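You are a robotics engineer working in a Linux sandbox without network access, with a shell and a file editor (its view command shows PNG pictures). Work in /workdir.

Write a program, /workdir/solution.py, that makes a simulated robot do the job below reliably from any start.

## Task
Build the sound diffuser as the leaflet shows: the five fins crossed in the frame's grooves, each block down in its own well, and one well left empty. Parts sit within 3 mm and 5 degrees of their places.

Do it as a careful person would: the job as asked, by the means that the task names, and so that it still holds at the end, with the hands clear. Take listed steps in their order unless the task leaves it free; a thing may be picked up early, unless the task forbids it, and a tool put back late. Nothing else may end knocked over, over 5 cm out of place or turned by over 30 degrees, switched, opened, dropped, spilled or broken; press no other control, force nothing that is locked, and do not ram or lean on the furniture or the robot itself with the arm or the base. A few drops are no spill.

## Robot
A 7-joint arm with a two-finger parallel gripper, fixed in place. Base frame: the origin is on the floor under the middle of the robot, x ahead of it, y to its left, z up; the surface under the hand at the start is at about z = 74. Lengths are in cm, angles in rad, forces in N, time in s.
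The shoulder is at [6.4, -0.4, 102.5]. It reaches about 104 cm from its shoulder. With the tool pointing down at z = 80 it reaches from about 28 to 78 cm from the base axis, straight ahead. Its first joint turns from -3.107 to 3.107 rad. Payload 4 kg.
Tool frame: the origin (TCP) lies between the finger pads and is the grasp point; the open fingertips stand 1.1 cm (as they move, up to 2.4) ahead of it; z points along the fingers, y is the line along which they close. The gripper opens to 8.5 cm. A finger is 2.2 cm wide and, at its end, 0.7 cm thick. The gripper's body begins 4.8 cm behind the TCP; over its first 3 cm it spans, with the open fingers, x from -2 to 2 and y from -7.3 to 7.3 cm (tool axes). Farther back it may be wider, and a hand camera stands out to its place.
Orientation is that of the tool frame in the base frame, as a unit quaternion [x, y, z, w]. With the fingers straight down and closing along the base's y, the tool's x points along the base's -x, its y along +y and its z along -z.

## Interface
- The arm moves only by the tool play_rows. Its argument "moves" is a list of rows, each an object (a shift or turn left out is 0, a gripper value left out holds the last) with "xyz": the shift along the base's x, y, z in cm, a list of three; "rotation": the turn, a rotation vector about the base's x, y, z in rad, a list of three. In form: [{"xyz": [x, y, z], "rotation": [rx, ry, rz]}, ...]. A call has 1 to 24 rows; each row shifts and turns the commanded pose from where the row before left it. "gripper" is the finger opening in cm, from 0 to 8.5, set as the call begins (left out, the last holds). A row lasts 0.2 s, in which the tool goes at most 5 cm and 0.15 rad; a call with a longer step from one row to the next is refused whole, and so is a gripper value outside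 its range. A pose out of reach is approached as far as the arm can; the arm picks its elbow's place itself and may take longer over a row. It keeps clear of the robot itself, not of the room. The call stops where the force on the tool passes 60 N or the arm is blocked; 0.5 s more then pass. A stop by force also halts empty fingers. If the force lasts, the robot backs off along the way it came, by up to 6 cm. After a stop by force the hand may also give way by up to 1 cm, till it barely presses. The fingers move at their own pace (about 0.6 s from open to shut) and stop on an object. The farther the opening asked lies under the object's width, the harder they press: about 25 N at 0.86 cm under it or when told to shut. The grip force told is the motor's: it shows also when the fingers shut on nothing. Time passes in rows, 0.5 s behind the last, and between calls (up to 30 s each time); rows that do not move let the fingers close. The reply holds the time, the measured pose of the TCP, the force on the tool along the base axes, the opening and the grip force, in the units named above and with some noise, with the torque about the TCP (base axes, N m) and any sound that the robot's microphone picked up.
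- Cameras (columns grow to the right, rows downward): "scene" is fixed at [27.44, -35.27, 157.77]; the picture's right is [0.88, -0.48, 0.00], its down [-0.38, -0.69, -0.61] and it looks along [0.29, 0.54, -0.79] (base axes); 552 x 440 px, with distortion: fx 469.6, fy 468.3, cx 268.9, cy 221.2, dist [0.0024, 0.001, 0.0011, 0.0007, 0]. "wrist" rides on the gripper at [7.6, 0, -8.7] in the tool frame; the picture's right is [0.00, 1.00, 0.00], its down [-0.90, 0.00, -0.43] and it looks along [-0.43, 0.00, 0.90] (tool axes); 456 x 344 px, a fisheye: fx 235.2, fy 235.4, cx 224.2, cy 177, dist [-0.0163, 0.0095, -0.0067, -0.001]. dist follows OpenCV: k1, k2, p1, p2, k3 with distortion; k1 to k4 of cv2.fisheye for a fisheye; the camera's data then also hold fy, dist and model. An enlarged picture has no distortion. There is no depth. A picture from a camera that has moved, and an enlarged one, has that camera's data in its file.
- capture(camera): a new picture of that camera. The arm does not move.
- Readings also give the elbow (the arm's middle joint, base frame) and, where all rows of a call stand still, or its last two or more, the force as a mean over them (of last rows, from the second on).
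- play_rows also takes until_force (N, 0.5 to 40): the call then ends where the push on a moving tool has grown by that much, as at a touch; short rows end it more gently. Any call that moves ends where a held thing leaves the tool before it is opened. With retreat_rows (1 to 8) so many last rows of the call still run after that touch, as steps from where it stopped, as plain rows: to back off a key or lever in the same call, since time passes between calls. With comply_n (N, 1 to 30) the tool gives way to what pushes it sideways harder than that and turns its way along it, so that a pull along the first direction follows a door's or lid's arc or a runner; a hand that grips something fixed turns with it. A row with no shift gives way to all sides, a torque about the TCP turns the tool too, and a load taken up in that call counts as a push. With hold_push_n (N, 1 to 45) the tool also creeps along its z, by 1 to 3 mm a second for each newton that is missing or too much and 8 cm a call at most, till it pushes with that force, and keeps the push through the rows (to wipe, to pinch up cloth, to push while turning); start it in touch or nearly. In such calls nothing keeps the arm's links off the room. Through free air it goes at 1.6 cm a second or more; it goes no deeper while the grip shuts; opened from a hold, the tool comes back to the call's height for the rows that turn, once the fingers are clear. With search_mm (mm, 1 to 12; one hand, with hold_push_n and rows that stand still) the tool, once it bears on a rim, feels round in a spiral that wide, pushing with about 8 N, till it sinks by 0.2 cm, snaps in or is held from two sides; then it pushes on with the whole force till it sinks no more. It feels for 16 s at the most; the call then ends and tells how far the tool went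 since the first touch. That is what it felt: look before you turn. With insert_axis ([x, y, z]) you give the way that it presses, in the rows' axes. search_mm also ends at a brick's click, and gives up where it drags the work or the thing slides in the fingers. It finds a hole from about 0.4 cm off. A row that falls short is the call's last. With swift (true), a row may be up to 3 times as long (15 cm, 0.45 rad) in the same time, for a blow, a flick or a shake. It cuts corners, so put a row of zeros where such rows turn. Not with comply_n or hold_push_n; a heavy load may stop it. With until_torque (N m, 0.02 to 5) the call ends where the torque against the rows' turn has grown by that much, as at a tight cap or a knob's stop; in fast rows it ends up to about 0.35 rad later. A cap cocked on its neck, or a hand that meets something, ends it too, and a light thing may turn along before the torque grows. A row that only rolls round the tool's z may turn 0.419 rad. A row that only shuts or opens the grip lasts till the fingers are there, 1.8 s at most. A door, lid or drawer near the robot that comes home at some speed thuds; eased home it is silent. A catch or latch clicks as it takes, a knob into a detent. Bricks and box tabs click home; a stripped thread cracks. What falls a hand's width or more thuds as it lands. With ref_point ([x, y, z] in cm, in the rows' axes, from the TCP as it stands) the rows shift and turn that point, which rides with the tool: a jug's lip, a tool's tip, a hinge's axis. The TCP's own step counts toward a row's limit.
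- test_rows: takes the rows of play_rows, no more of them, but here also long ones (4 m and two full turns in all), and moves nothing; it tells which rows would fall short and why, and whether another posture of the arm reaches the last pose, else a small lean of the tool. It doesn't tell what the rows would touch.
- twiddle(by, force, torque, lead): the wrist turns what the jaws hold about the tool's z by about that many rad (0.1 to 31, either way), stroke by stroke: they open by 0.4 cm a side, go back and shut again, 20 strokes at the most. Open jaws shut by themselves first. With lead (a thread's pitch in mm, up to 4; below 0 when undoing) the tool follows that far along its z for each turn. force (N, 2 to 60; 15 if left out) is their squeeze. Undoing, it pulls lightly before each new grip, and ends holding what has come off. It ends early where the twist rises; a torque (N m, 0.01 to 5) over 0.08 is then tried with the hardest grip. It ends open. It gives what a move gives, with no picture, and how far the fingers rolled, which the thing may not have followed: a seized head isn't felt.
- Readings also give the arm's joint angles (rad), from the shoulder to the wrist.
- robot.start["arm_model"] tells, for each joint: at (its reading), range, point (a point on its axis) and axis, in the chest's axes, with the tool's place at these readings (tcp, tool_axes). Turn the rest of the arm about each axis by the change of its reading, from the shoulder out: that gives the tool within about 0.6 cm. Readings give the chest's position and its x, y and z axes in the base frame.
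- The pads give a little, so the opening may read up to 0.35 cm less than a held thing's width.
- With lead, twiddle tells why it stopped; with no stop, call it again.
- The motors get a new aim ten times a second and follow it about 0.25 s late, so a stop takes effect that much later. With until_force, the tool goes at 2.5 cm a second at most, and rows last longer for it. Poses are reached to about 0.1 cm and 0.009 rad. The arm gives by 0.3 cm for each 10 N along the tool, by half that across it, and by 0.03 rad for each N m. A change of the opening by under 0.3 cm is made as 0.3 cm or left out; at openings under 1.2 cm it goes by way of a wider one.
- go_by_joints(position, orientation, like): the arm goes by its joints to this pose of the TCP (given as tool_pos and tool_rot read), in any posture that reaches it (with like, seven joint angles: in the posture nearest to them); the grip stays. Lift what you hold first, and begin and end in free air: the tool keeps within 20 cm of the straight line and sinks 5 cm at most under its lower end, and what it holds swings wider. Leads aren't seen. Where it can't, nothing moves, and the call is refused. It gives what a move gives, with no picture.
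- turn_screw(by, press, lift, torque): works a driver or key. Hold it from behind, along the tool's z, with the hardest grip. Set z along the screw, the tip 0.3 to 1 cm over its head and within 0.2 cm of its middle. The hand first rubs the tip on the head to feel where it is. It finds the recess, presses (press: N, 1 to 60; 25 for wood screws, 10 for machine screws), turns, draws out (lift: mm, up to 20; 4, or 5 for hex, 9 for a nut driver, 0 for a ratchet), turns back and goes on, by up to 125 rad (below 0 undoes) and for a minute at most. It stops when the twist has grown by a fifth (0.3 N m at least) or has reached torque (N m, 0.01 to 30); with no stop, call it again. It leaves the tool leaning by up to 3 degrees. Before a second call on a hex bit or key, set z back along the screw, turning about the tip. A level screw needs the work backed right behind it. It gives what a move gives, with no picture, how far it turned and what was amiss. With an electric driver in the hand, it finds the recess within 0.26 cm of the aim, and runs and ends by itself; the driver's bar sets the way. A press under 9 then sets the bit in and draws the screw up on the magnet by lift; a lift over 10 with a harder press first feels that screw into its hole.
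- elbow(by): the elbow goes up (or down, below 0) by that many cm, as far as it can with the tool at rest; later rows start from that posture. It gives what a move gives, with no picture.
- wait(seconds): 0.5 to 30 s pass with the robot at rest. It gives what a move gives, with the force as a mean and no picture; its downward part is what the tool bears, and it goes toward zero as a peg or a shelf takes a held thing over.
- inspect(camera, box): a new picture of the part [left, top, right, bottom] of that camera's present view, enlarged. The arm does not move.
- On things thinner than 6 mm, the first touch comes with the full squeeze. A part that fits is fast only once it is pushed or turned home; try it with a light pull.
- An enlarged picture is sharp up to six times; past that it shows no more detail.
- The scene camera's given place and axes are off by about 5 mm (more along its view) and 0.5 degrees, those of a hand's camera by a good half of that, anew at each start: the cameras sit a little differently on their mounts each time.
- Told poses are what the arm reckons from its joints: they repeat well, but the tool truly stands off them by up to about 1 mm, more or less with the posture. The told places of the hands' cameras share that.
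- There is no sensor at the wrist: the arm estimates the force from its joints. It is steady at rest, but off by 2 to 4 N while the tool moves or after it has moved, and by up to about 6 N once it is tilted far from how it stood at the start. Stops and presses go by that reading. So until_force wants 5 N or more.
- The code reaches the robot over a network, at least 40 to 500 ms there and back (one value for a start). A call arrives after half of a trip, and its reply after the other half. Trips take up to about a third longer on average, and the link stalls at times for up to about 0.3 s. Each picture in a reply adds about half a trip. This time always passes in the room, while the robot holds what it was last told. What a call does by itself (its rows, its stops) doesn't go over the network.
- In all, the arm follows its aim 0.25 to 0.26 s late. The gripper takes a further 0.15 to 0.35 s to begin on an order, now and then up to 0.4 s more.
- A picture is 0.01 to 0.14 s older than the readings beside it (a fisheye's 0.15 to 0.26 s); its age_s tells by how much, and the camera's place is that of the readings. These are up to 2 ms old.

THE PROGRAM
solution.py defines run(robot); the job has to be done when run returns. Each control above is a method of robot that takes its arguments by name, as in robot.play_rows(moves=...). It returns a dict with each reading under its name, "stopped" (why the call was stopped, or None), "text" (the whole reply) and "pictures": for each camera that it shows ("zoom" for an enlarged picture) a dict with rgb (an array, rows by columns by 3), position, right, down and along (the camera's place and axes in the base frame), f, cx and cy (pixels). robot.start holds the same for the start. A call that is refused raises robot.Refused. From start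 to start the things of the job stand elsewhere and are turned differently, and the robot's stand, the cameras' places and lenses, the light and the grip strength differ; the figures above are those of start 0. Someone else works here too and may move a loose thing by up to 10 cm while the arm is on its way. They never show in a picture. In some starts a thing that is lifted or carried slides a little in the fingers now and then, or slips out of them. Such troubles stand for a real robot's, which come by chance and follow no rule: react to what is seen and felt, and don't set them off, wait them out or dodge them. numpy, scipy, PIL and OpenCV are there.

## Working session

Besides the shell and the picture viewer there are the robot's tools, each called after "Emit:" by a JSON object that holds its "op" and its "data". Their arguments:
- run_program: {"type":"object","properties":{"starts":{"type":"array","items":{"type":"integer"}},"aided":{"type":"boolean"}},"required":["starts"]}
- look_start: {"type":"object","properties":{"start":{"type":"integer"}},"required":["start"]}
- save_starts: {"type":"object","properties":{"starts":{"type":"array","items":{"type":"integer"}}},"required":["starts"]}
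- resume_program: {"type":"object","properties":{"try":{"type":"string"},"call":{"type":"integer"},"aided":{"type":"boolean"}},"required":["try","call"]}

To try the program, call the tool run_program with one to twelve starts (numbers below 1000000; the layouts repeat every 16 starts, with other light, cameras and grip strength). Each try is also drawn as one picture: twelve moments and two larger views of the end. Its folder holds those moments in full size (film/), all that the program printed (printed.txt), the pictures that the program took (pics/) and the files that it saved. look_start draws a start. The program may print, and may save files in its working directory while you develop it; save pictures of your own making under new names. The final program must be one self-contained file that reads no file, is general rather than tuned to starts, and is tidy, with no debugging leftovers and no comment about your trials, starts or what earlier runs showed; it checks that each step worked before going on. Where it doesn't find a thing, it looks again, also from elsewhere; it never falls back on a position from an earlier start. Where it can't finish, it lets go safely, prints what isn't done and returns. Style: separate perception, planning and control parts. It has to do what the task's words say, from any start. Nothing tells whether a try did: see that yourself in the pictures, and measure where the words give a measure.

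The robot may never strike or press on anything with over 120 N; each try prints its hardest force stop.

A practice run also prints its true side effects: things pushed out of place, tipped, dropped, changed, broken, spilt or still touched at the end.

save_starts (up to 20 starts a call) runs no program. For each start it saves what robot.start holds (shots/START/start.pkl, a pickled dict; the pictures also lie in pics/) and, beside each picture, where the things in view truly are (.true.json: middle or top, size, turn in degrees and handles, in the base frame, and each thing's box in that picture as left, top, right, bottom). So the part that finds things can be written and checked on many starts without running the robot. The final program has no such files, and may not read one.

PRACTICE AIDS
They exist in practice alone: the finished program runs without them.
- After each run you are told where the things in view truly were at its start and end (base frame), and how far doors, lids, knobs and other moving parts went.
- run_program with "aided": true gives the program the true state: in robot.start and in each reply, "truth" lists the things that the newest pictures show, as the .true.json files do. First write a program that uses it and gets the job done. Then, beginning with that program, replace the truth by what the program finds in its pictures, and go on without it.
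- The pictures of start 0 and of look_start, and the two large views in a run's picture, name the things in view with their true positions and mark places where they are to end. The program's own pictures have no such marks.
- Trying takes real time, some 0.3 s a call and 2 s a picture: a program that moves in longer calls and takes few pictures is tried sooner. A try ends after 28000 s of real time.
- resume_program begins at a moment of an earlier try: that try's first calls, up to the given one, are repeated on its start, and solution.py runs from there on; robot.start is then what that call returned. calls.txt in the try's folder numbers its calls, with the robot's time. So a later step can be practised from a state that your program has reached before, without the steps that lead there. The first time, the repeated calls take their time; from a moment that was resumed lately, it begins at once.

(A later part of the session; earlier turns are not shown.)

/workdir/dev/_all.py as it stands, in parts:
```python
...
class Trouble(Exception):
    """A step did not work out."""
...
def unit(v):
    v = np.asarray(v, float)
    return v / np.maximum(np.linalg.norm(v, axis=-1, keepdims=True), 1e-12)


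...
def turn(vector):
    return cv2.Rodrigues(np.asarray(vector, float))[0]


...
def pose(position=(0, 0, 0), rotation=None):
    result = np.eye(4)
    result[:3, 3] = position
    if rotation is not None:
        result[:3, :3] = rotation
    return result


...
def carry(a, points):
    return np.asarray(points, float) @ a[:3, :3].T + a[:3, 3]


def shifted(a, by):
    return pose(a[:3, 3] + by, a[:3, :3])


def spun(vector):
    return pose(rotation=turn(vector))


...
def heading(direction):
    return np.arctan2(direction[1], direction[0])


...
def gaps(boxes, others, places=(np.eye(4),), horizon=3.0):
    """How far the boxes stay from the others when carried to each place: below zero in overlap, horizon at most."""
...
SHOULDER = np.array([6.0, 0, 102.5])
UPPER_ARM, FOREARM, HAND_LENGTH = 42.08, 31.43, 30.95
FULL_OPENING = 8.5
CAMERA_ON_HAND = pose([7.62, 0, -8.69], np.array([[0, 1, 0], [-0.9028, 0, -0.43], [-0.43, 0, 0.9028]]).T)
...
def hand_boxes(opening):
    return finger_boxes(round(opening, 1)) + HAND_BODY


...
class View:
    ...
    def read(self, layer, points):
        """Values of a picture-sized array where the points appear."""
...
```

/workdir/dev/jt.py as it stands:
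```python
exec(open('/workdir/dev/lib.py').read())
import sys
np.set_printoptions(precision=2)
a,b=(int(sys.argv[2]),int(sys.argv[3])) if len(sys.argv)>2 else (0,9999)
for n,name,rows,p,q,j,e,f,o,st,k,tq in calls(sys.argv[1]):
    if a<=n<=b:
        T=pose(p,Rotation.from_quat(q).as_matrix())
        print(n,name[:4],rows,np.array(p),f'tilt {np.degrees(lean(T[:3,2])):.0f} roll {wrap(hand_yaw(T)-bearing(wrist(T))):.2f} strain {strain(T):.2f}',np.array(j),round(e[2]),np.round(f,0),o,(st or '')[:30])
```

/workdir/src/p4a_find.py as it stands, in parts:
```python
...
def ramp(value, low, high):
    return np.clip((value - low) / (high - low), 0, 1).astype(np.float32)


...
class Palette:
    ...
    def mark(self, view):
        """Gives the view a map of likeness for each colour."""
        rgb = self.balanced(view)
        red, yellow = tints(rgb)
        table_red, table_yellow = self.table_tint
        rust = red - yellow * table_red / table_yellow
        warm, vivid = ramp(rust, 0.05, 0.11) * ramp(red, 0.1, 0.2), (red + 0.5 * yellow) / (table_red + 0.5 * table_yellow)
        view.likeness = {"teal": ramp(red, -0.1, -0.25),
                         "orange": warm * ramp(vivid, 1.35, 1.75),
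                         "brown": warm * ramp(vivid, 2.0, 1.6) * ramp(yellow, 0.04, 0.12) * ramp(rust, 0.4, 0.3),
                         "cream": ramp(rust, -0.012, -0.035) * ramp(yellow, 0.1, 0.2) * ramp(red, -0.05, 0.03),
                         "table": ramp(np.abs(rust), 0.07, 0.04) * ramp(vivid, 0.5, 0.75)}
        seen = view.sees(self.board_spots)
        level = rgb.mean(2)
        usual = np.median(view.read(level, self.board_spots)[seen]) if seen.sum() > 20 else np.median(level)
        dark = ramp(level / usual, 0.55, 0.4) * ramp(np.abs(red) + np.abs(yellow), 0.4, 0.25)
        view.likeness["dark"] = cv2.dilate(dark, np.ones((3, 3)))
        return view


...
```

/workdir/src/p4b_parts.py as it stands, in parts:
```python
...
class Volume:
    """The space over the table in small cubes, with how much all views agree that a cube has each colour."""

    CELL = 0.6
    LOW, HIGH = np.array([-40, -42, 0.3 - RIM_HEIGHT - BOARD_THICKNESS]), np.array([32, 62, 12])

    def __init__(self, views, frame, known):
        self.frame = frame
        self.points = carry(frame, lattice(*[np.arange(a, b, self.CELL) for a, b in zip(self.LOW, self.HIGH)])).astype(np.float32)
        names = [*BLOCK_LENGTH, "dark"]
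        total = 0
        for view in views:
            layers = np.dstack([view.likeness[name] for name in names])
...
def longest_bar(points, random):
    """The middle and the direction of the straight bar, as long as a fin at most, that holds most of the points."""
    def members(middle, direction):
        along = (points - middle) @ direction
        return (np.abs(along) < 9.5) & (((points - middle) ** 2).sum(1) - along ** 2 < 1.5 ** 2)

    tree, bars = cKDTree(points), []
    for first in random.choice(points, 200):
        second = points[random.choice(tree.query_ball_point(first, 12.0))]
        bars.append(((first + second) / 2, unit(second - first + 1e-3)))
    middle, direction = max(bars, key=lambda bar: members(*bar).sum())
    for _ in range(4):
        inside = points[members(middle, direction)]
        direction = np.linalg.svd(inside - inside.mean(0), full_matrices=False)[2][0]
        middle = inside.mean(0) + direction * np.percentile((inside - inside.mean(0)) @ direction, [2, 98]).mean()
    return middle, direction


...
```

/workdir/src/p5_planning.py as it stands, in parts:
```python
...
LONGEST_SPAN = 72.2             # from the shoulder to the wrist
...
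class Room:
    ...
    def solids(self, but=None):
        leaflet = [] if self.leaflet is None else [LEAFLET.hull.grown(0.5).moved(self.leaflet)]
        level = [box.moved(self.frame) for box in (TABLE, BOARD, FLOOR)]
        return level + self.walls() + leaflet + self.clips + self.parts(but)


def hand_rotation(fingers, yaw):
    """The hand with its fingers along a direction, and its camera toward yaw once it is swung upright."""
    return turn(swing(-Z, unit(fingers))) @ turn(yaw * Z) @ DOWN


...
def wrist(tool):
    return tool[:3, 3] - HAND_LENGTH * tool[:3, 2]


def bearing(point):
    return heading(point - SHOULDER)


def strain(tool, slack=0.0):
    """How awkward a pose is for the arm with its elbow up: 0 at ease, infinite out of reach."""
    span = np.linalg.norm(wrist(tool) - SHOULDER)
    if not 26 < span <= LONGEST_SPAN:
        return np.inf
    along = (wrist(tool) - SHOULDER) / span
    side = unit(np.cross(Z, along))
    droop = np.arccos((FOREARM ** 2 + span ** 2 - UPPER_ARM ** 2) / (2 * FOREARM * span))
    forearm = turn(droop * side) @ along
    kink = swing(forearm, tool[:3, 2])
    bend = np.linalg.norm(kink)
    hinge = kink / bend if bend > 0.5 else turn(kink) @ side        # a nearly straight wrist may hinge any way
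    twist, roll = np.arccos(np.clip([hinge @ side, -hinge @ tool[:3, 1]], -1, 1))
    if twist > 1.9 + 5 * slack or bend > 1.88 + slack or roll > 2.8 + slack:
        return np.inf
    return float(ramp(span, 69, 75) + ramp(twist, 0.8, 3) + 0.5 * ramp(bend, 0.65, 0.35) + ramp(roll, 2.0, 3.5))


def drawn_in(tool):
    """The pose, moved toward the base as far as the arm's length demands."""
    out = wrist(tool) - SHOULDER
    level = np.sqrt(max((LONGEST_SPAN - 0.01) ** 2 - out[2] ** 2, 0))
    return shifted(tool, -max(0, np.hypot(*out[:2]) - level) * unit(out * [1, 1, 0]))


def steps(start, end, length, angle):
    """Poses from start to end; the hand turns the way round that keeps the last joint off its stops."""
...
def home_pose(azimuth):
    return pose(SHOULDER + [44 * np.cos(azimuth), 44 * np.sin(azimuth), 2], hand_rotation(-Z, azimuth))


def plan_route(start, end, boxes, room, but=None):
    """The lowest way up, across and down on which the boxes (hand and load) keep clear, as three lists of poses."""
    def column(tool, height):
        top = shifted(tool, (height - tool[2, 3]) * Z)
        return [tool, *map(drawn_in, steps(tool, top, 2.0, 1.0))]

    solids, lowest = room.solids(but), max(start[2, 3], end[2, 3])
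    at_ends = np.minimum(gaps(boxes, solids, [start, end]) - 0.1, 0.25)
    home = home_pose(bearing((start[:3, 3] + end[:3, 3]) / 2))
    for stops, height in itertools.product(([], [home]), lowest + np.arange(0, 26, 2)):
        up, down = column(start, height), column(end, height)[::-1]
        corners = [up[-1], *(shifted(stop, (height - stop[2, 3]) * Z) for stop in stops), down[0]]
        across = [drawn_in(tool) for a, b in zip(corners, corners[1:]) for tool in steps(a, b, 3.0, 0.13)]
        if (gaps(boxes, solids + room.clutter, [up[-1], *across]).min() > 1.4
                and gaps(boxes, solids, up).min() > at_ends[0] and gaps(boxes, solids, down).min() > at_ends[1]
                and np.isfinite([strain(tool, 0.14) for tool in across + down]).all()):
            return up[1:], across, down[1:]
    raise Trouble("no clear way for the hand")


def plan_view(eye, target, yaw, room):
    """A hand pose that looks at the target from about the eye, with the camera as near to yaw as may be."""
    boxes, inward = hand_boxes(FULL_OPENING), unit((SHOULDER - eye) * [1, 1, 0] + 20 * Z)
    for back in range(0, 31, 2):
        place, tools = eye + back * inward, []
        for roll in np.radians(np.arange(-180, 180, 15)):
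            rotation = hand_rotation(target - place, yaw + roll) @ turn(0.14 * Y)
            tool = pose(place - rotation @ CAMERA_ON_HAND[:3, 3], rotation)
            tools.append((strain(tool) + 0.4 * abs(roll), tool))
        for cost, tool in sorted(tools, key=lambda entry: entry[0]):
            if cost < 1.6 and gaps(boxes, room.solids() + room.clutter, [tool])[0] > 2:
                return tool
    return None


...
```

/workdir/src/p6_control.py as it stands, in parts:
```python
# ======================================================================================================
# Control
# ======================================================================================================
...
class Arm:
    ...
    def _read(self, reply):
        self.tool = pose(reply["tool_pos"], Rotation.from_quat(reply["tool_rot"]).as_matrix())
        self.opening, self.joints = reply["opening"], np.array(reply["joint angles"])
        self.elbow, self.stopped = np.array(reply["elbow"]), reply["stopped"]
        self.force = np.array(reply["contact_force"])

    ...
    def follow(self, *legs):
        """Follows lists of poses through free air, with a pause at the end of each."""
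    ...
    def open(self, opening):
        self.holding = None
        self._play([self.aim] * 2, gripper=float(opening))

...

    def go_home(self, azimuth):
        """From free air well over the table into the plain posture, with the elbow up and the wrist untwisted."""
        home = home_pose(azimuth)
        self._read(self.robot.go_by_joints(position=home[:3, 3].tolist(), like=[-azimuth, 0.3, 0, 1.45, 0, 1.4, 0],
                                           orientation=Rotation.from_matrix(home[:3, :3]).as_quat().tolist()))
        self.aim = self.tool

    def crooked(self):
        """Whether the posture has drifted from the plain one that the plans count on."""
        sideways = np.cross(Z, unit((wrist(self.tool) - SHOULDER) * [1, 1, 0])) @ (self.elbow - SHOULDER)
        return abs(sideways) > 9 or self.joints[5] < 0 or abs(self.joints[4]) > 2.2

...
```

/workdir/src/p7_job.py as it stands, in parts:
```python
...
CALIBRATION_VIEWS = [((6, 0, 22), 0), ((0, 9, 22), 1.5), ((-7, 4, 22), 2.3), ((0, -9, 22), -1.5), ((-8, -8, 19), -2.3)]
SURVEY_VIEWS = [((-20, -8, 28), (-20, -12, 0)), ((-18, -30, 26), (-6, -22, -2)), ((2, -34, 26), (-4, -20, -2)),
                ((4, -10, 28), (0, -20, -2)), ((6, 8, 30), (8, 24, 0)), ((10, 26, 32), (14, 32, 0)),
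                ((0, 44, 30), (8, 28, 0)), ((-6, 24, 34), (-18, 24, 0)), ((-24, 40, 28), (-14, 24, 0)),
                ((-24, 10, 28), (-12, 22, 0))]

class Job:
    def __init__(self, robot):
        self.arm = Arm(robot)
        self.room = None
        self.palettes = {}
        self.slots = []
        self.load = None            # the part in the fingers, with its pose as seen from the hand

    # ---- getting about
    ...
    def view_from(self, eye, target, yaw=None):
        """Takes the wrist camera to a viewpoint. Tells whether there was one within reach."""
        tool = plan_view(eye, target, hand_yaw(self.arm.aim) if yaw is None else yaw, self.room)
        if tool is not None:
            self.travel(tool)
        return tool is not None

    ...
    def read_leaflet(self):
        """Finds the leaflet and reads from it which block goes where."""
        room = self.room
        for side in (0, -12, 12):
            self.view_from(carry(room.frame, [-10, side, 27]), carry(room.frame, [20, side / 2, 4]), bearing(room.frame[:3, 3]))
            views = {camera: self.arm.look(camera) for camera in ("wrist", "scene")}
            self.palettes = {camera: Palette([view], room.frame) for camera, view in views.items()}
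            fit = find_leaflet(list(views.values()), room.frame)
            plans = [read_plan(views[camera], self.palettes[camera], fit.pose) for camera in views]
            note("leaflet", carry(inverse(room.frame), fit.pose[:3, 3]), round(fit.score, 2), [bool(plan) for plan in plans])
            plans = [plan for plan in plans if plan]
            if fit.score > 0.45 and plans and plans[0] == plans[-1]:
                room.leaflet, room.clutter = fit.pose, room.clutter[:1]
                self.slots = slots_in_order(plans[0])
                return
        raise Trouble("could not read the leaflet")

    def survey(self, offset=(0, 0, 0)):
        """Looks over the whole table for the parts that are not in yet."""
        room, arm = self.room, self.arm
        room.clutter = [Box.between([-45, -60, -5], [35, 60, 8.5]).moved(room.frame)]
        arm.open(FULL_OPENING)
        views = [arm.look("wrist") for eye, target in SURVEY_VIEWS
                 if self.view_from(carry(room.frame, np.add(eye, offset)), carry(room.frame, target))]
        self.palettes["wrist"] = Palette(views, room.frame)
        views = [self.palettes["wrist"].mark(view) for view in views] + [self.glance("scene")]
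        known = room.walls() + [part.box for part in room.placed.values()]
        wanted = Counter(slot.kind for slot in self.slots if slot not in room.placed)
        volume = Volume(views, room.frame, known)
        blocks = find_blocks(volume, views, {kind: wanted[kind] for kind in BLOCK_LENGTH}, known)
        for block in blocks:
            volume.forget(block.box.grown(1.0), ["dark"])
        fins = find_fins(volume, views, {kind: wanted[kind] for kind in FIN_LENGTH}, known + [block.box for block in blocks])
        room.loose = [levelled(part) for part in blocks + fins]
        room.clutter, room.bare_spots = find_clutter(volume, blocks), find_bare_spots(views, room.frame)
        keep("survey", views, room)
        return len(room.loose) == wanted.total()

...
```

```bash
cd /workdir; python3 dev/jt.py '010*'; tail -22 runs/010*/notes.txt | cut -c1-250 | tail -12
```

```text
2 go_b 0 [ 48.68  10.69 104.49] tilt 0 roll 0.00 strain 0.00 [ 0.07  0.33 -0.24  1.47  0.08  1.35 -0.07] 142 [ 1.  2. -0.] 8.51 
3 play 12 [52.5  12.28 94.56] tilt 16 roll -0.04 strain 0.00 [ 0.1   0.35 -0.24  1.83  0.21  0.7  -0.22] 142 [1. 1. 2.] 8.51 
5 play 10 [58.56 12.86 92.47] tilt 7 roll 0.05 strain 0.00 [ 0.08  0.75 -0.26  1.18  0.11  1.35 -0.05] 133 [2. 2. 2.] 8.51 
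7 play 19 [62.21 14.   93.59] tilt 15 roll 1.39 strain 0.00 [ 0.17  0.85 -0.45  1.    0.55  1.51  1.16] 130 [0. 2. 1.] 8.51 
9 play 14 [61.86 13.43 93.2 ] tilt 12 roll 2.24 strain 0.11 [-0.07  0.72 -0.7   1.38  0.68  1.13  1.8 ] 134 [0. 0. 2.] 8.51 
11 play 24 [59.85 14.38 93.55] tilt 10 roll -0.18 strain 0.00 [ 0.07  0.61 -0.21  1.41  0.01  1.01 -0.23] 137 [ 1.  0. -0.] 8.51 
12 play 14 [58.86 14.75 93.51] tilt 15 roll -1.39 strain 0.00 [ 0.14  0.6   0.02  1.42 -0.3   1.06 -1.24] 137 [ 1. -1.  0.] 8.51 
14 play 14 [58.73 15.05 91.99] tilt 23 roll -2.22 strain 0.13 [ 0.29  0.47  0.17  1.77 -0.51  0.61 -1.82] 140 [ 1. -1.  3.] 8.51 
16 play 24 [ 42.49  27.34 104.51] tilt 9 roll -0.91 strain 0.00 [ 0.56  0.25 -0.09  1.59  0.02  1.14 -0.93] 143 [1. 1. 0.] 8.51 
17 play 14 [ 31.43  35.83 104.53] tilt 0 roll -0.00 strain 0.00 [ 0.69  0.35 -0.38  1.46  0.13  1.35 -0.12] 142 [-0.  1.  0.] 8.51 
19 play 21 [57.3   7.98 98.02] tilt 55 roll 1.22 strain 0.35 [ 0.88  0.35  0.94  2.38  0.63 -0.55  0.51] 142 [0. 1. 1.] 8.51 
22 play 2 [57.31  8.01 98.05] tilt 55 roll 1.22 strain 0.36 [ 0.88  0.35  0.94  2.38  0.63 -0.55  0.51] 142 [0. 1. 1.] 8.51 
23 play 13 [39.34 -1.46 97.59] tilt 2 roll 1.41 strain 0.00 [ 0.9   0.18  1.1   2.    2.96 -1.03 -1.49] 144 [-2.  1.  2.] 8.51 
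25 play 18 [ 41.61 -16.63  92.8 ] tilt 35 roll 1.49 strain 0.12 [-0.13  0.49  1.06  2.14  2.02 -1.25 -0.73] 139 [3. 0. 1.] 8.51 
27 play 12 [ 55.63 -19.07  95.24] tilt 31 roll 1.14 strain 0.00 [-0.25  0.97  0.91  0.98  2.18 -1.94 -1.66] 126 [-2.  3.  1.] 8.51 
29 play 13 [58.28 -1.97 98.89] tilt 14 roll 0.46 strain 0.00 [ 0.71  0.83  1.27  1.32  2.59 -1.42 -2.12] 131 [ 1. -1. -0.] 8.51 
31 play 14 [62.01 23.7  97.82] tilt 34 roll 0.39 strain 0.00 [ 0.67  0.72  0.94  1.48  1.94 -1.32 -2.09] 134 [0. 0. 1.] 8.51 
33 play 11 [66.54 38.7  99.53] tilt 20 roll -0.00 strain 0.00 [ 0.89  0.94  1.06  0.89  2.14 -1.36 -2.75] 127 [-0.  0.  0.] 8.51 
35 play 12 [ 56.44  47.13 101.08] tilt 29 roll -0.15 strain 0.52 [ 1.17  1.13  1.28  0.42  2.51 -1.71 -2.96] 120 [0. 0. 0.] 8.51 
37 play 13 [ 47.44  33.32 104.59] tilt 15 roll 0.25 strain 0.00 [ 0.97  0.8   1.08  0.97  2.3  -1.9  -2.53] 131 [1. 1. 2.] 8.51 
39 play 14 [35.11 45.13 99.1 ] tilt 33 roll -0.43 strain 0.00 [ 1.8   1.14  1.58  1.11  2.52 -1.65 -2.86] 119 [ 0. -2. -0.] 8.51 
41 play 17 [38.11 22.43 94.92] tilt 39 roll 0.75 strain 0.50 [ 1.68  0.5   1.79  2.48  1.65 -0.98 -0.91] 139 [1. 2. 1.] 8.51 
44 elbo 0 [38.1  22.49 94.87] tilt 39 roll 0.75 strain 0.50 [ 1.69  0.17  1.51  2.49  1.62 -0.55 -0.91] 144 [-1.  1.  1.] 8.51 
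45 elbo 0 [38.12 22.49 94.88] tilt 39 roll 0.74 strain 0.50 [ 1.54  0.09  1.27  2.49  1.6  -0.43 -0.91] 144 [1. 2. 1.] 8.51 
out of reach, approached as far  [1.693, 0.171, 1.508, 2.489, 1.618, -0.546, -0.911]
clock: 124.8
tool_pos: [38.12, 22.49, 94.88]
tool_rot: [0.797, 0.503, 0.32, -0.096]
contact_force: [0.9, 2.3, 1.3]
torque: [-0.23, 0.32, -0.15]
opening: 8.51
grasp_force: 0.1
joint angles: [1.536, 0.091, 1.267, 2.487, 1.602, -0.428, -0.913]
elbow: [7.1, 4.32, 144.3]
out of reach, approached as far a [1.536, 0.091, 1.267, 2.487, 1.602, -0.428, -0.913]
calls 45 time 86 cpu 29
```

```bash
cd /workdir; python3 - <<'E'
s=open('src/p5_planning.py').read()
s=s.replace("if not 26 < span <= LONGEST_SPAN","if not 29 < span <= LONGEST_SPAN")
s=s.replace('''    return float(ramp(span, 69, 75) + ramp(twist, 0.8, 3) + 0.5 * ramp(bend, 0.65, 0.35) + ramp(roll, 2.0, 3.5))''','''    return float(ramp(span, 69, 75) + ramp(twist, 0.8, 3) + 2 * ramp(bend, 0.7, 0.4) + ramp(roll, 2.0, 3.5))''')
a=s.index('    for stops, height in itertools.product'); b=s.index('def plan_view')
s=s[:a]+'''    for bearable, stops, height in itertools.product((1.5, 9), ([], [home]), lowest + np.arange(0, 26, 2)):
        up, down = column(start, height), column(end, height)[::-1]
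        corners = [up[-1], *(shifted(stop, (height - stop[2, 3]) * Z) for stop in stops), down[0]]
        across = [drawn_in(tool) for a, b in zip(corners, corners[1:]) for tool in steps(a, b, 3.0, 0.13)]
        if (gaps(boxes, solids + room.clutter, [up[-1], *across]).min() > 1.4
                and gaps(boxes, solids, up).min() > at_ends[0] and gaps(boxes, solids, down).min() > at_ends[1]
                and max(strain(tool, 0.14) for tool in across + down) < bearable):
            return up[1:], across, down[1:]
    raise Trouble("no clear way for the hand")


'''+s[b:]
a=s.index('    boxes, inward = hand_boxes(FULL_OPENING)'); b=s.index('# ======================================================================================================\n# Planning: grasps')
s=s[:a]+'''    inward, options = unit((SHOULDER - eye) * [1, 1, 0] + 15 * Z), []
    for back, steeper, roll in itertools.product(range(-4, 25, 4), (0, 0.35, 0.7), np.radians(np.arange(-180, 180, 20))):
        place = eye + back * inward
        rotation = hand_rotation((target - place) * [1 - steeper, 1 - steeper, 1], yaw + roll) @ turn(0.14 * Y)
        tool = pose(place - rotation @ CAMERA_ON_HAND[:3, 3], rotation)
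        if strain(tool) < 0.7:
            options.append((strain(tool) + 0.4 * abs(roll) + 0.08 * abs(back) + steeper, tool))
    for _, tool in sorted(options, key=lambda option: option[0]):
        if gaps(hand_boxes(FULL_OPENING), room.solids() + room.clutter, [tool])[0] > 2:
            return tool
    return None


'''+s[b:]
open('src/p5_planning.py','w').write(s)

s=open('src/p4a_find.py').read()
s=s.replace('''        dark = ramp(level / usual, 0.55, 0.4) * ramp(np.abs(red) + np.abs(yellow), 0.4, 0.25)
        view.likeness["dark"] = cv2.dilate(dark, np.ones((3, 3)))''','''        dark = ramp(level / usual, 0.55, 0.4)
        wide = cv2.dilate(cv2.erode(dark, np.ones((33, 33))), np.ones((45, 45)))
        view.likeness["dark"] = cv2.dilate(dark * (1 - wide) * ramp(np.abs(red) + np.abs(yellow), 0.4, 0.25), np.ones((3, 3)))''')
open('src/p4a_find.py','w').write(s)

s=open('src/p4b_parts.py').read()
s=s.replace("np.array([-40, -42,","np.array([-37, -42,")
s=s.replace('''        inside = points[members(middle, direction)]
''','''        inside = np.vstack([middle, points[members(middle, direction)]])
''')
open('src/p4b_parts.py','w').write(s)

s=open('src/p6_control.py').read()
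a=s.index('    def go_home'); b=s.index('    def crooked')
s=s[:a]+'''    def _by_joints(self, tool, like):
        try:
            self._read(self.robot.go_by_joints(position=tool[:3, 3].tolist(), like=like,
                                               orientation=Rotation.from_matrix(tool[:3, :3]).as_quat().tolist()))
        except self.robot.Refused:
            return False
        self.aim = self.tool
        return True

    def go_home(self, azimuth):
        """From free air well over the table into the plain posture, with the elbow up and the wrist untwisted."""
        home = home_pose(azimuth)
        if self.joints[5] < 0:          # a wrist that is bent backward can only be unwound while it is straight
            straight = pose(wrist(home) - 6 * unit((home[:3, 3] - SHOULDER) * [1, 1, 0]), home[:3, :3] @ turn(1.25 * Y))
            straight = straight @ pose(HAND_LENGTH * Z)
            self.follow([straight])
            self._by_joints(straight @ pose(-HAND_LENGTH * Z) @ spun(-0.25 * Y) @ pose(HAND_LENGTH * Z), [-azimuth, 0.1, 0, 1.8, 0, 0.3, 0])
        if not self._by_joints(home, [-azimuth, 0.3, 0, 1.45, 0, 1.4, 0]):
            self.follow([home])

'''+s[b:]
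open('src/p6_control.py','w').write(s)

s=open('src/p7_job.py').read()
s=s.replace('''        for side in (0, -12, 12):
            self.view_from(carry(room.frame, [-10, side, 27]), carry(room.frame, [20, side / 2, 4]), bearing(room.frame[:3, 3]))''','''        for side in (-14, -5, -22, 4):
            self.view_from(carry(room.frame, [4, side, 30]), carry(room.frame, [10, side + 4, 0]), heading(-room.frame[:3, 1]))''')
s=s.replace('''if self.view_from(carry(room.frame, np.add(eye, offset)), carry(room.frame, target))]''','''if self.view_from(carry(room.frame, np.add(eye, offset)), carry(room.frame, target),
                                   bearing(carry(room.frame, eye)) + yaw)]''').replace("for eye, target in SURVEY_VIEWS","for eye, target, yaw in SURVEY_VIEWS")
a=s.index('SURVEY_VIEWS ='); b=s.index('class Job')
s=s[:a]+'''SURVEY_VIEWS = [((3, -8, 28), (0, -20, 0), 0.9), ((2, -34, 26), (-4, -22, 0), -0.3), ((-20, -26, 27), (-14, -22, 0), -1.3),
                ((-16, -8, 32), (-16, -2, 0), -1.5), ((6, 8, 30), (8, 22, 0), -1.5), ((-22, 14, 28), (-20, 24, 0), -1.5),
                ((-6, 24, 34), (-16, 24, 0), 0), ((12, 26, 32), (16, 32, 0), 0), ((0, 46, 30), (8, 32, 0), 1.0),
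                ((-24, 42, 28), (-18, 28, 0), 0.8)]


'''+s[b:]
open('src/p7_job.py','w').write(s)
E
dev/build.sh dbg.py
```

```text
(no output)
```

Emit:
{"op": "run_program", "data": {"starts": [1], "aided": true}}

```text
start 1: the program ran to its end; ended at 1412 s after 745 calls; force stops 0; side effects: none; picture: runs/011_start1/film.png
truly, at the start (base frame, cm): long fin middle [49.7, -10.0, 76.2], turned -90.0 degrees; long fin middle [54.7, -10.0, 76.2], turned -90.0 degrees; short fin middle [59.7, -10.0, 76.2], turned -90.0 degrees; short fin middle [64.7, -10.0, 76.2], turned -90.0 degrees; short fin middle [69.7, -10.0, 76.2], turned -90.0 degrees; cream block middle [39.3, 48.7, 76.3], turned -59.0 degrees; cream block middle [48.7, 37.5, 77.2], turned -90.0 degrees; cream block middle [44.5, 28.8, 77.2], turned 129.0 degrees; orange block middle [53.9, 43.8, 78.2], turned -57.0 degrees; orange block middle [56.3, 37.5, 78.2], turned -90.0 degrees; orange block middle [56.3, 30.0, 78.2], turned -90.0 degrees; teal block middle [63.9, 45.0, 79.2], turned -90.0 degrees; teal block middle [65.5, 37.2, 79.2], turned -63.0 degrees; teal block middle [66.1, 28.3, 79.2], turned 16.0 degrees; brown block middle [74.3, 44.7, 80.2], turned 44.0 degrees; brown block middle [71.5, 37.5, 80.2], turned -90.0 degrees
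truly, at the end (base frame, cm): long fin middle [62.9, 14.1, 77.0], turned -90.0 degrees; long fin middle [58.5, 14.1, 77.0], turned 90.0 degrees; short fin middle [60.7, 18.5, 77.0], turned -180.0 degrees; short fin middle [60.7, 9.7, 77.0], turned -180.0 degrees; short fin middle [60.7, 14.1, 77.0], turned 180.0 degrees; cream block middle [56.4, 20.7, 78.0], turned -90.0 degrees; cream block middle [56.4, 7.5, 78.0], turned -90.0 degrees; cream block middle [65.1, 16.4, 78.0], turned 0.0 degrees; orange block middle [56.4, 11.9, 79.0], turned 90.0 degrees; orange block middle [60.7, 20.7, 79.0], turned -180.0 degrees; orange block middle [51.2, 29.9, 76.8], turned -90.0 degrees; teal block middle [63.9, 45.0, 79.2], turned -90.0 degrees; teal block middle [65.5, 37.2, 79.2], turned -63.0 degrees; teal block middle [66.1, 28.3, 79.2], turned 16.0 degrees; brown block middle [74.3, 44.7, 80.2], turned 44.0 degrees; brown block middle [71.5, 37.5, 80.2], turned -90.0 degrees
cream block (0, 0): the fingers did not close on the part (2.92)
cream block (2, 2): the part slipped out of the fingers
orange block (2, 0): the part slipped out of the fingers
orange block (2, 0): no clear way for the hand
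orange block (2, 0): no clear way for the hand
orange block (2, 0): no clear way for the hand
orange block (2, 0): no clear way for the hand
orange block (2, 0): no clear way for the hand
orange block (2, 0): no clear way for the hand
orange block (2, 0): no clear way for the hand
Traceback (most recent call last):
  File "solution.py", line 1683, in run
    try: _run(_R[0])
         ~~~~^^^^^^^
  File "solution.py", line 1646, in run
    Job(robot).build()
    ~~~~~~~~~~~~~~~~^^
  File "solution.py", line 1641, in build
    self.fill(slot)
    ~~~~~~~~~^^^^^^
  File "solution.py", line 1634, in fill
    raise Trouble(f"gave up on the {slot}")
<run_path>.Trouble: gave up on the orange block (2, 0)
```

```bash
cd /workdir; wc runs/011*/notes.txt; head -120 runs/011*/notes.txt | cut -c1-170
```

```text
  319  3286 18359 runs/011_start1/notes.txt
frame [60.76 14.03 78.36] 0.79 5 mount [ 0.01  0.22 -0.1 ]
scene [ 0.52 -0.12 -0.53] 0.81 287
leaflet [25.66  0.49  9.21] 0.74 [True, True]
survey 11 15 clutter 46 spots 92
    brown [71.57 37.58 80.28] 0 0.46
    brown [74.42 44.85 80.31] 0 0.53
    teal [66.19 28.35 79.35] 0 0.6
    teal [65.57 37.32 79.32] 0 0.61
    teal [63.91 45.13 79.41] 0 0.59
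    orange [53.86 43.93 78.38] 0 0.52
    orange [56.31 30.02 78.31] 0 0.6
    orange [56.3  37.55 78.33] 0 0.58
    cream [39.27 48.84 76.28] 0 0.38
    cream [44.49 28.72 77.26] 0 0.35
    short [ 69.89 -10.05  76.4 ] 0 0.63
    long [ 49.82 -10.09  76.34] 0 0.57
    short [ 64.88 -10.07  76.39] 0 0.58
    long [ 54.84 -10.05  76.37] 0 0.59
    short [ 59.86 -10.06  76.37] 0 0.59
long fin (0,) long [ 54.84 -10.05  76.37] pitch 0 cost 0.0 
    close 0.6400921679206023 [0.07 0.02]
      frame [0.   0.   0.15] [-0.65 -2.26  0.88] 0.76 179 scene [ 0.01 -0.02 -0.01] 0.78 221
    held [-0.13  0.01  0.1 ] [-5.98  8.91  2.16] 0.69 175 3
      frame [ 0.    0.01 -0.  ] [-0.25 -0.69  0.33] 0.76 176 scene [ 0.01 -0.02 -0.01] 0.79 218
    held [-0.04 -0.01  0.01] [-1.03 -7.89 -0.45] 0.71 177 3
      settle 5 0.069
      frame [ 0.01 -0.    0.01] [ 0.01 -0.92 -0.16] 0.75 170 scene [ 0.01 -0.01 -0.01] 0.79 212
    held [ 0.   -0.01  0.04] [-1.36 -1.89  2.16] 0.69 175 3
    stage 0.6 [0.57 0.57 0.56 0.56]
      stopped: stopped in row 11: the force on the tool changed by as much as was asked; the commanded po [-0.4  1.3  2.2] [0.03 0.  ]
    down 0 [2.53 2.53 2.5  2.5 ] [-0.4  1.3  2.2]
      frame [ 0.04 -0.02  0.1 ] [-1.52 -3.41  0.71] 0.77 239 scene [ 0.02 -0.01 -0.01] 0.78 248
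    sits [ 0.03 -0.05  0.05] [-5.71  0.01 -0.73] 0.72 216 True
  crooked [-0.02  0.79 -0.53  1.39  0.43  1.07  0.99]
long fin (1,) long [ 49.76 -10.    76.32] pitch -10 cost 0.3 
    close 0.6478323462847317 [0.17 0.03]
      frame [-0.02  0.03  0.09] [-1.88  1.51  0.69] 0.79 184 scene [ 0.01 -0.01 -0.01] 0.79 203
    held [-0.11  0.08  0.17] [ 2.36 -1.24  1.6 ] 0.72 206 3
      frame [-0.01  0.02  0.04] [-0.43  0.67  0.38] 0.77 173 scene [ 0.01 -0.01 -0.  ] 0.8 194
    held [-0.02 -0.03  0.05] [ 0.29 -5.93 -0.84] 0.72 192 3
      settle 5 0.026
      stopped: stopped in row 5: the force on the tool changed by as much as was asked; the commanded pos [0.7 1.7 2.6] [0.04 0.01]
      frame [ 0.02  0.   -0.01] [-0.01 -0.28  0.2 ] 0.78 168 scene [ 0.02 -0.01 -0.  ] 0.79 188
    held [ 0.03  0.04 -0.09] [ 1.56 -0.94 -2.24] 0.72 206 3
    stage 0.6 [0.07 0.07 0.12 0.12]
      frame [ 0.01 -0.02 -0.03] [ 0.34  0.28 -0.64] 0.78 182 scene [ 0.02 -0.01 -0.  ] 0.79 198
    held [-0.01  0.01  0.  ] [-0.51  8.91  0.4 ] 0.71 201 3
      frame [-0.03  0.02 -0.01] [-0.2   0.13  0.8 ] 0.78 177 scene [ 0.02 -0.01 -0.  ] 0.8 194
    held [-0.02 -0.01 -0.01] [-0.48 -1.15  2.34] 0.73 200 3
      settle 3 0.022
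      frame [ 0.03 -0.01  0.05] [ 0.48 -0.28  0.4 ] 0.77 160 scene [ 0.01 -0.   -0.  ] 0.79 183
    held [0.01 0.01 0.04] [ 1.01 -4.08 -0.43] 0.72 196 3
    stage 0.6 [0.65 0.65 0.61 0.61]
      stopped: stopped in row 11: the force on the tool changed by as much as was asked; the commanded po [ 0.3 -0.5  1.9] [0.01 0.  ]
    down 1 [2.52 2.52 2.48 2.48] [ 0.3 -0.5  1.9]
      frame [-0.01  0.02  0.06] [-1.86  0.66  0.86] 0.79 236 scene [ 0.02 -0.   -0.  ] 0.79 239
    sits [-0.    0.02  0.05] [-7.02  0.51  1.37] 0.74 209 True
short fin (0,) short [65.15 -9.89 76.2 ] pitch 0 cost 0.0 
    close 0.49215240409082894 [0.25 0.07]
      frame [-0.04  0.11  0.09] [-0.38  0.27  1.26] 0.8 119 scene [ 0.02 -0.    0.  ] 0.79 175
    held [ 0.17 -0.01  0.29] [ 0.36 62.5  -0.57] 0.73 150 3
      frame [ 0.01  0.03 -0.01] [-0.82  0.05  0.44] 0.8 113 scene [ 0.02 -0.    0.  ] 0.8 172
    held [ 0.06  0.02 -0.03] [1.01 0.63 0.57] 0.74 151 3
      settle 5 0.035
      frame [ 0.01 -0.01  0.06] [-0.83 -0.07  0.65] 0.8 100 scene [ 0.02 -0.01  0.  ] 0.8 170
    held [-0.04  0.    0.12] [-0.27 -0.7   0.1 ] 0.72 143 3
    stage 0.6 [0.56 0.56 0.59 0.58]
      frame [-0.01  0.03  0.01] [-1.28 -0.43 -0.22] 0.82 78 scene [ 0.02 -0.01  0.  ] 0.8 172
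    held [ 0.08 -0.03  0.01] [-0.51  1.61  1.22] 0.68 130 3
    stage 1.9 [1.88 1.88 1.94 1.93]
      stopped: stopped in row 5: the force on the tool changed by as much as was asked; the commanded pos [ 1.  -1.7  3.2] [0.08 0.  ]
    down 0 [2.46 2.46 2.48 2.48] [ 1.  -1.7  3.2]
      frame [-0.04  0.12  0.06] [-2.51  1.96  1.24] 0.8 192 scene [ 0.02 -0.   -0.  ] 0.8 179
    sits [0.02 0.04 0.04] [-0.01  2.35  2.75] 0.71 146 True
short fin (1,) short [ 69.86 -10.11  76.38] pitch 0 cost 0.0 
    close 0.6147456952213673 [0.41 0.03]
      frame [-0.02  0.07  0.1 ] [-0.08 -1.71  1.6 ] 0.81 144 scene [ 0.02 -0.    0.  ] 0.78 196
    held [ 0.21  0.   -0.26] [3.57 0.73 1.12] 0.7 163 3
      frame [0.01 0.01 0.02] [-0.28 -0.6  -0.43] 0.8 146 scene [ 0.02 -0.01  0.  ] 0.8 195
    held [ 0.21 -0.01  0.04] [ 0.55 -0.36 -0.77] 0.71 162 3
      settle 2 0.008
      frame [-0.    0.01  0.01] [-0.62  0.38  0.37] 0.8 135 scene [ 0.02 -0.   -0.  ] 0.81 187
    held [-0.06  0.02  0.01] [-0.83 -0.34 -0.19] 0.69 147 3
    stage 0.6 [0.61 0.62 0.65 0.65]
      frame [-0.02  0.01 -0.  ] [-0.84  1.36 -0.01] 0.78 118 scene [ 0.02 -0.01  0.  ] 0.8 180
    held [ 0.09  0.02 -0.06] [-0.03  1.61  0.12] 0.68 135 3
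    stage 1.9 [1.98 1.98 2.02 2.02]
      stopped: stopped in row 5: the force on the tool changed by as much as was asked; the commanded pos [-1.1  2.3  3.3] [0.1 0. ]
    down 0 [2.56 2.56 2.58 2.58] [-1.1  2.3  3.3]
      frame [-0.01  0.07  0.08] [-1.3   0.35  1.42] 0.82 185 scene [ 0.03 -0.    0.  ] 0.79 204
    sits [0.13 0.04 0.03] [0.4  2.03 1.85] 0.74 145 True
short fin (2,) short [ 59.94 -10.11  76.21] pitch 0 cost 0.0 
    close 0.6254616574855337 [0.49 0.03]
      frame [-0.01  0.04  0.12] [-2.57  1.49  1.39] 0.81 126 scene [ 0.03 -0.01  0.  ] 0.79 201
    held [ 0.06  0.01 -0.14] [1.53 5.32 1.55] 0.67 159 3
      frame [0.01 0.04 0.01] [-0.79  0.15 -0.1 ] 0.81 122 scene [ 0.03 -0.01  0.  ] 0.79 200
    held [-0.07  0.02  0.06] [ 0.92  1.03 -0.2 ] 0.66 164 3
      settle 5 0.033
      frame [ 0.02 -0.03 -0.01] [-0.52  0.4  -0.07] 0.8 111 scene [ 0.03 -0.   -0.  ] 0.79 198
    held [-0.01 -0.04 -0.07] [  0.55 -25.48  -0.93] 0.67 163 3
    stage 0.6 [ 0.45  0.45 -0.08 -0.08]
      frame [-0.02 -0.   -0.01] [-0.92  0.29  0.35] 0.81 121 scene [ 0.03 -0.    0.  ] 0.79 201
    held [-0.    0.    0.09] [-0.32 -0.57  1.04] 0.66 163 3
      frame [0.01 0.01 0.01] [-0.2  -0.48 -0.5 ] 0.8 120 scene [ 0.03 -0.01  0.  ] 0.78 200
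    held [-0.02 -0.01 -0.04] [ 0.02  1.64 -0.14] 0.67 168 3
      settle 2 0.034
      stopped: stopped in row 5: the force on the tool changed by as much as was asked; the commanded pos [ 0.9 -1.5  3. ] [0.03 0.  ]
      frame [ 0.   -0.    0.01] [ 0.17 -0.03  0.59] 0.79 111 scene [ 0.04 -0.01  0.  ] 0.79 196
    held [-0.01  0.04 -0.  ] [ -0.35 -13.45  -1.67] 0.65 162 3
    stage 0.6 [ 0.11  0.11 -0.1  -0.1 ]
      frame [ 0.01 -0.   -0.03] [-0.03 -0.64 -0.8 ] 0.79 123 scene [ 0.04 -0.    0.  ] 0.79 199
    held [-0.01 -0.04 -0.04] [0.33 1.56 0.27] 0.66 165 3
      frame [ 0.01 -0.02  0.03] [ 0.4  -0.62  0.29] 0.74 124 scene [ 0.04 -0.    0.  ] 0.78 201
    held [0.03 0.02 0.03] [-0.64 -0.19  1.11] 0.66 158 3
      settle 1 0.034
      stopped: stopped in row 5: the force on the tool changed by as much as was asked; the commanded pos [-0.6  0.4  3.6] [0.07 0.  ]
      frame [-0.07  0.01 -0.03] [-0.3   0.39 -0.22] 0.76 110 scene [ 0.04 -0.    0.  ] 0.79 197
    held [-0.02  0.   -0.02] [ -0.39 -10.05   0.51] 0.65 157 3
    stage 0.6 [ 0.08  0.08 -0.1  -0.09]
      frame [ 0.   -0.01  0.01] [-0.24 -0.93 -1.49] 0.75 122 scene [ 0.03 -0.01  0.  ] 0.79 199
```

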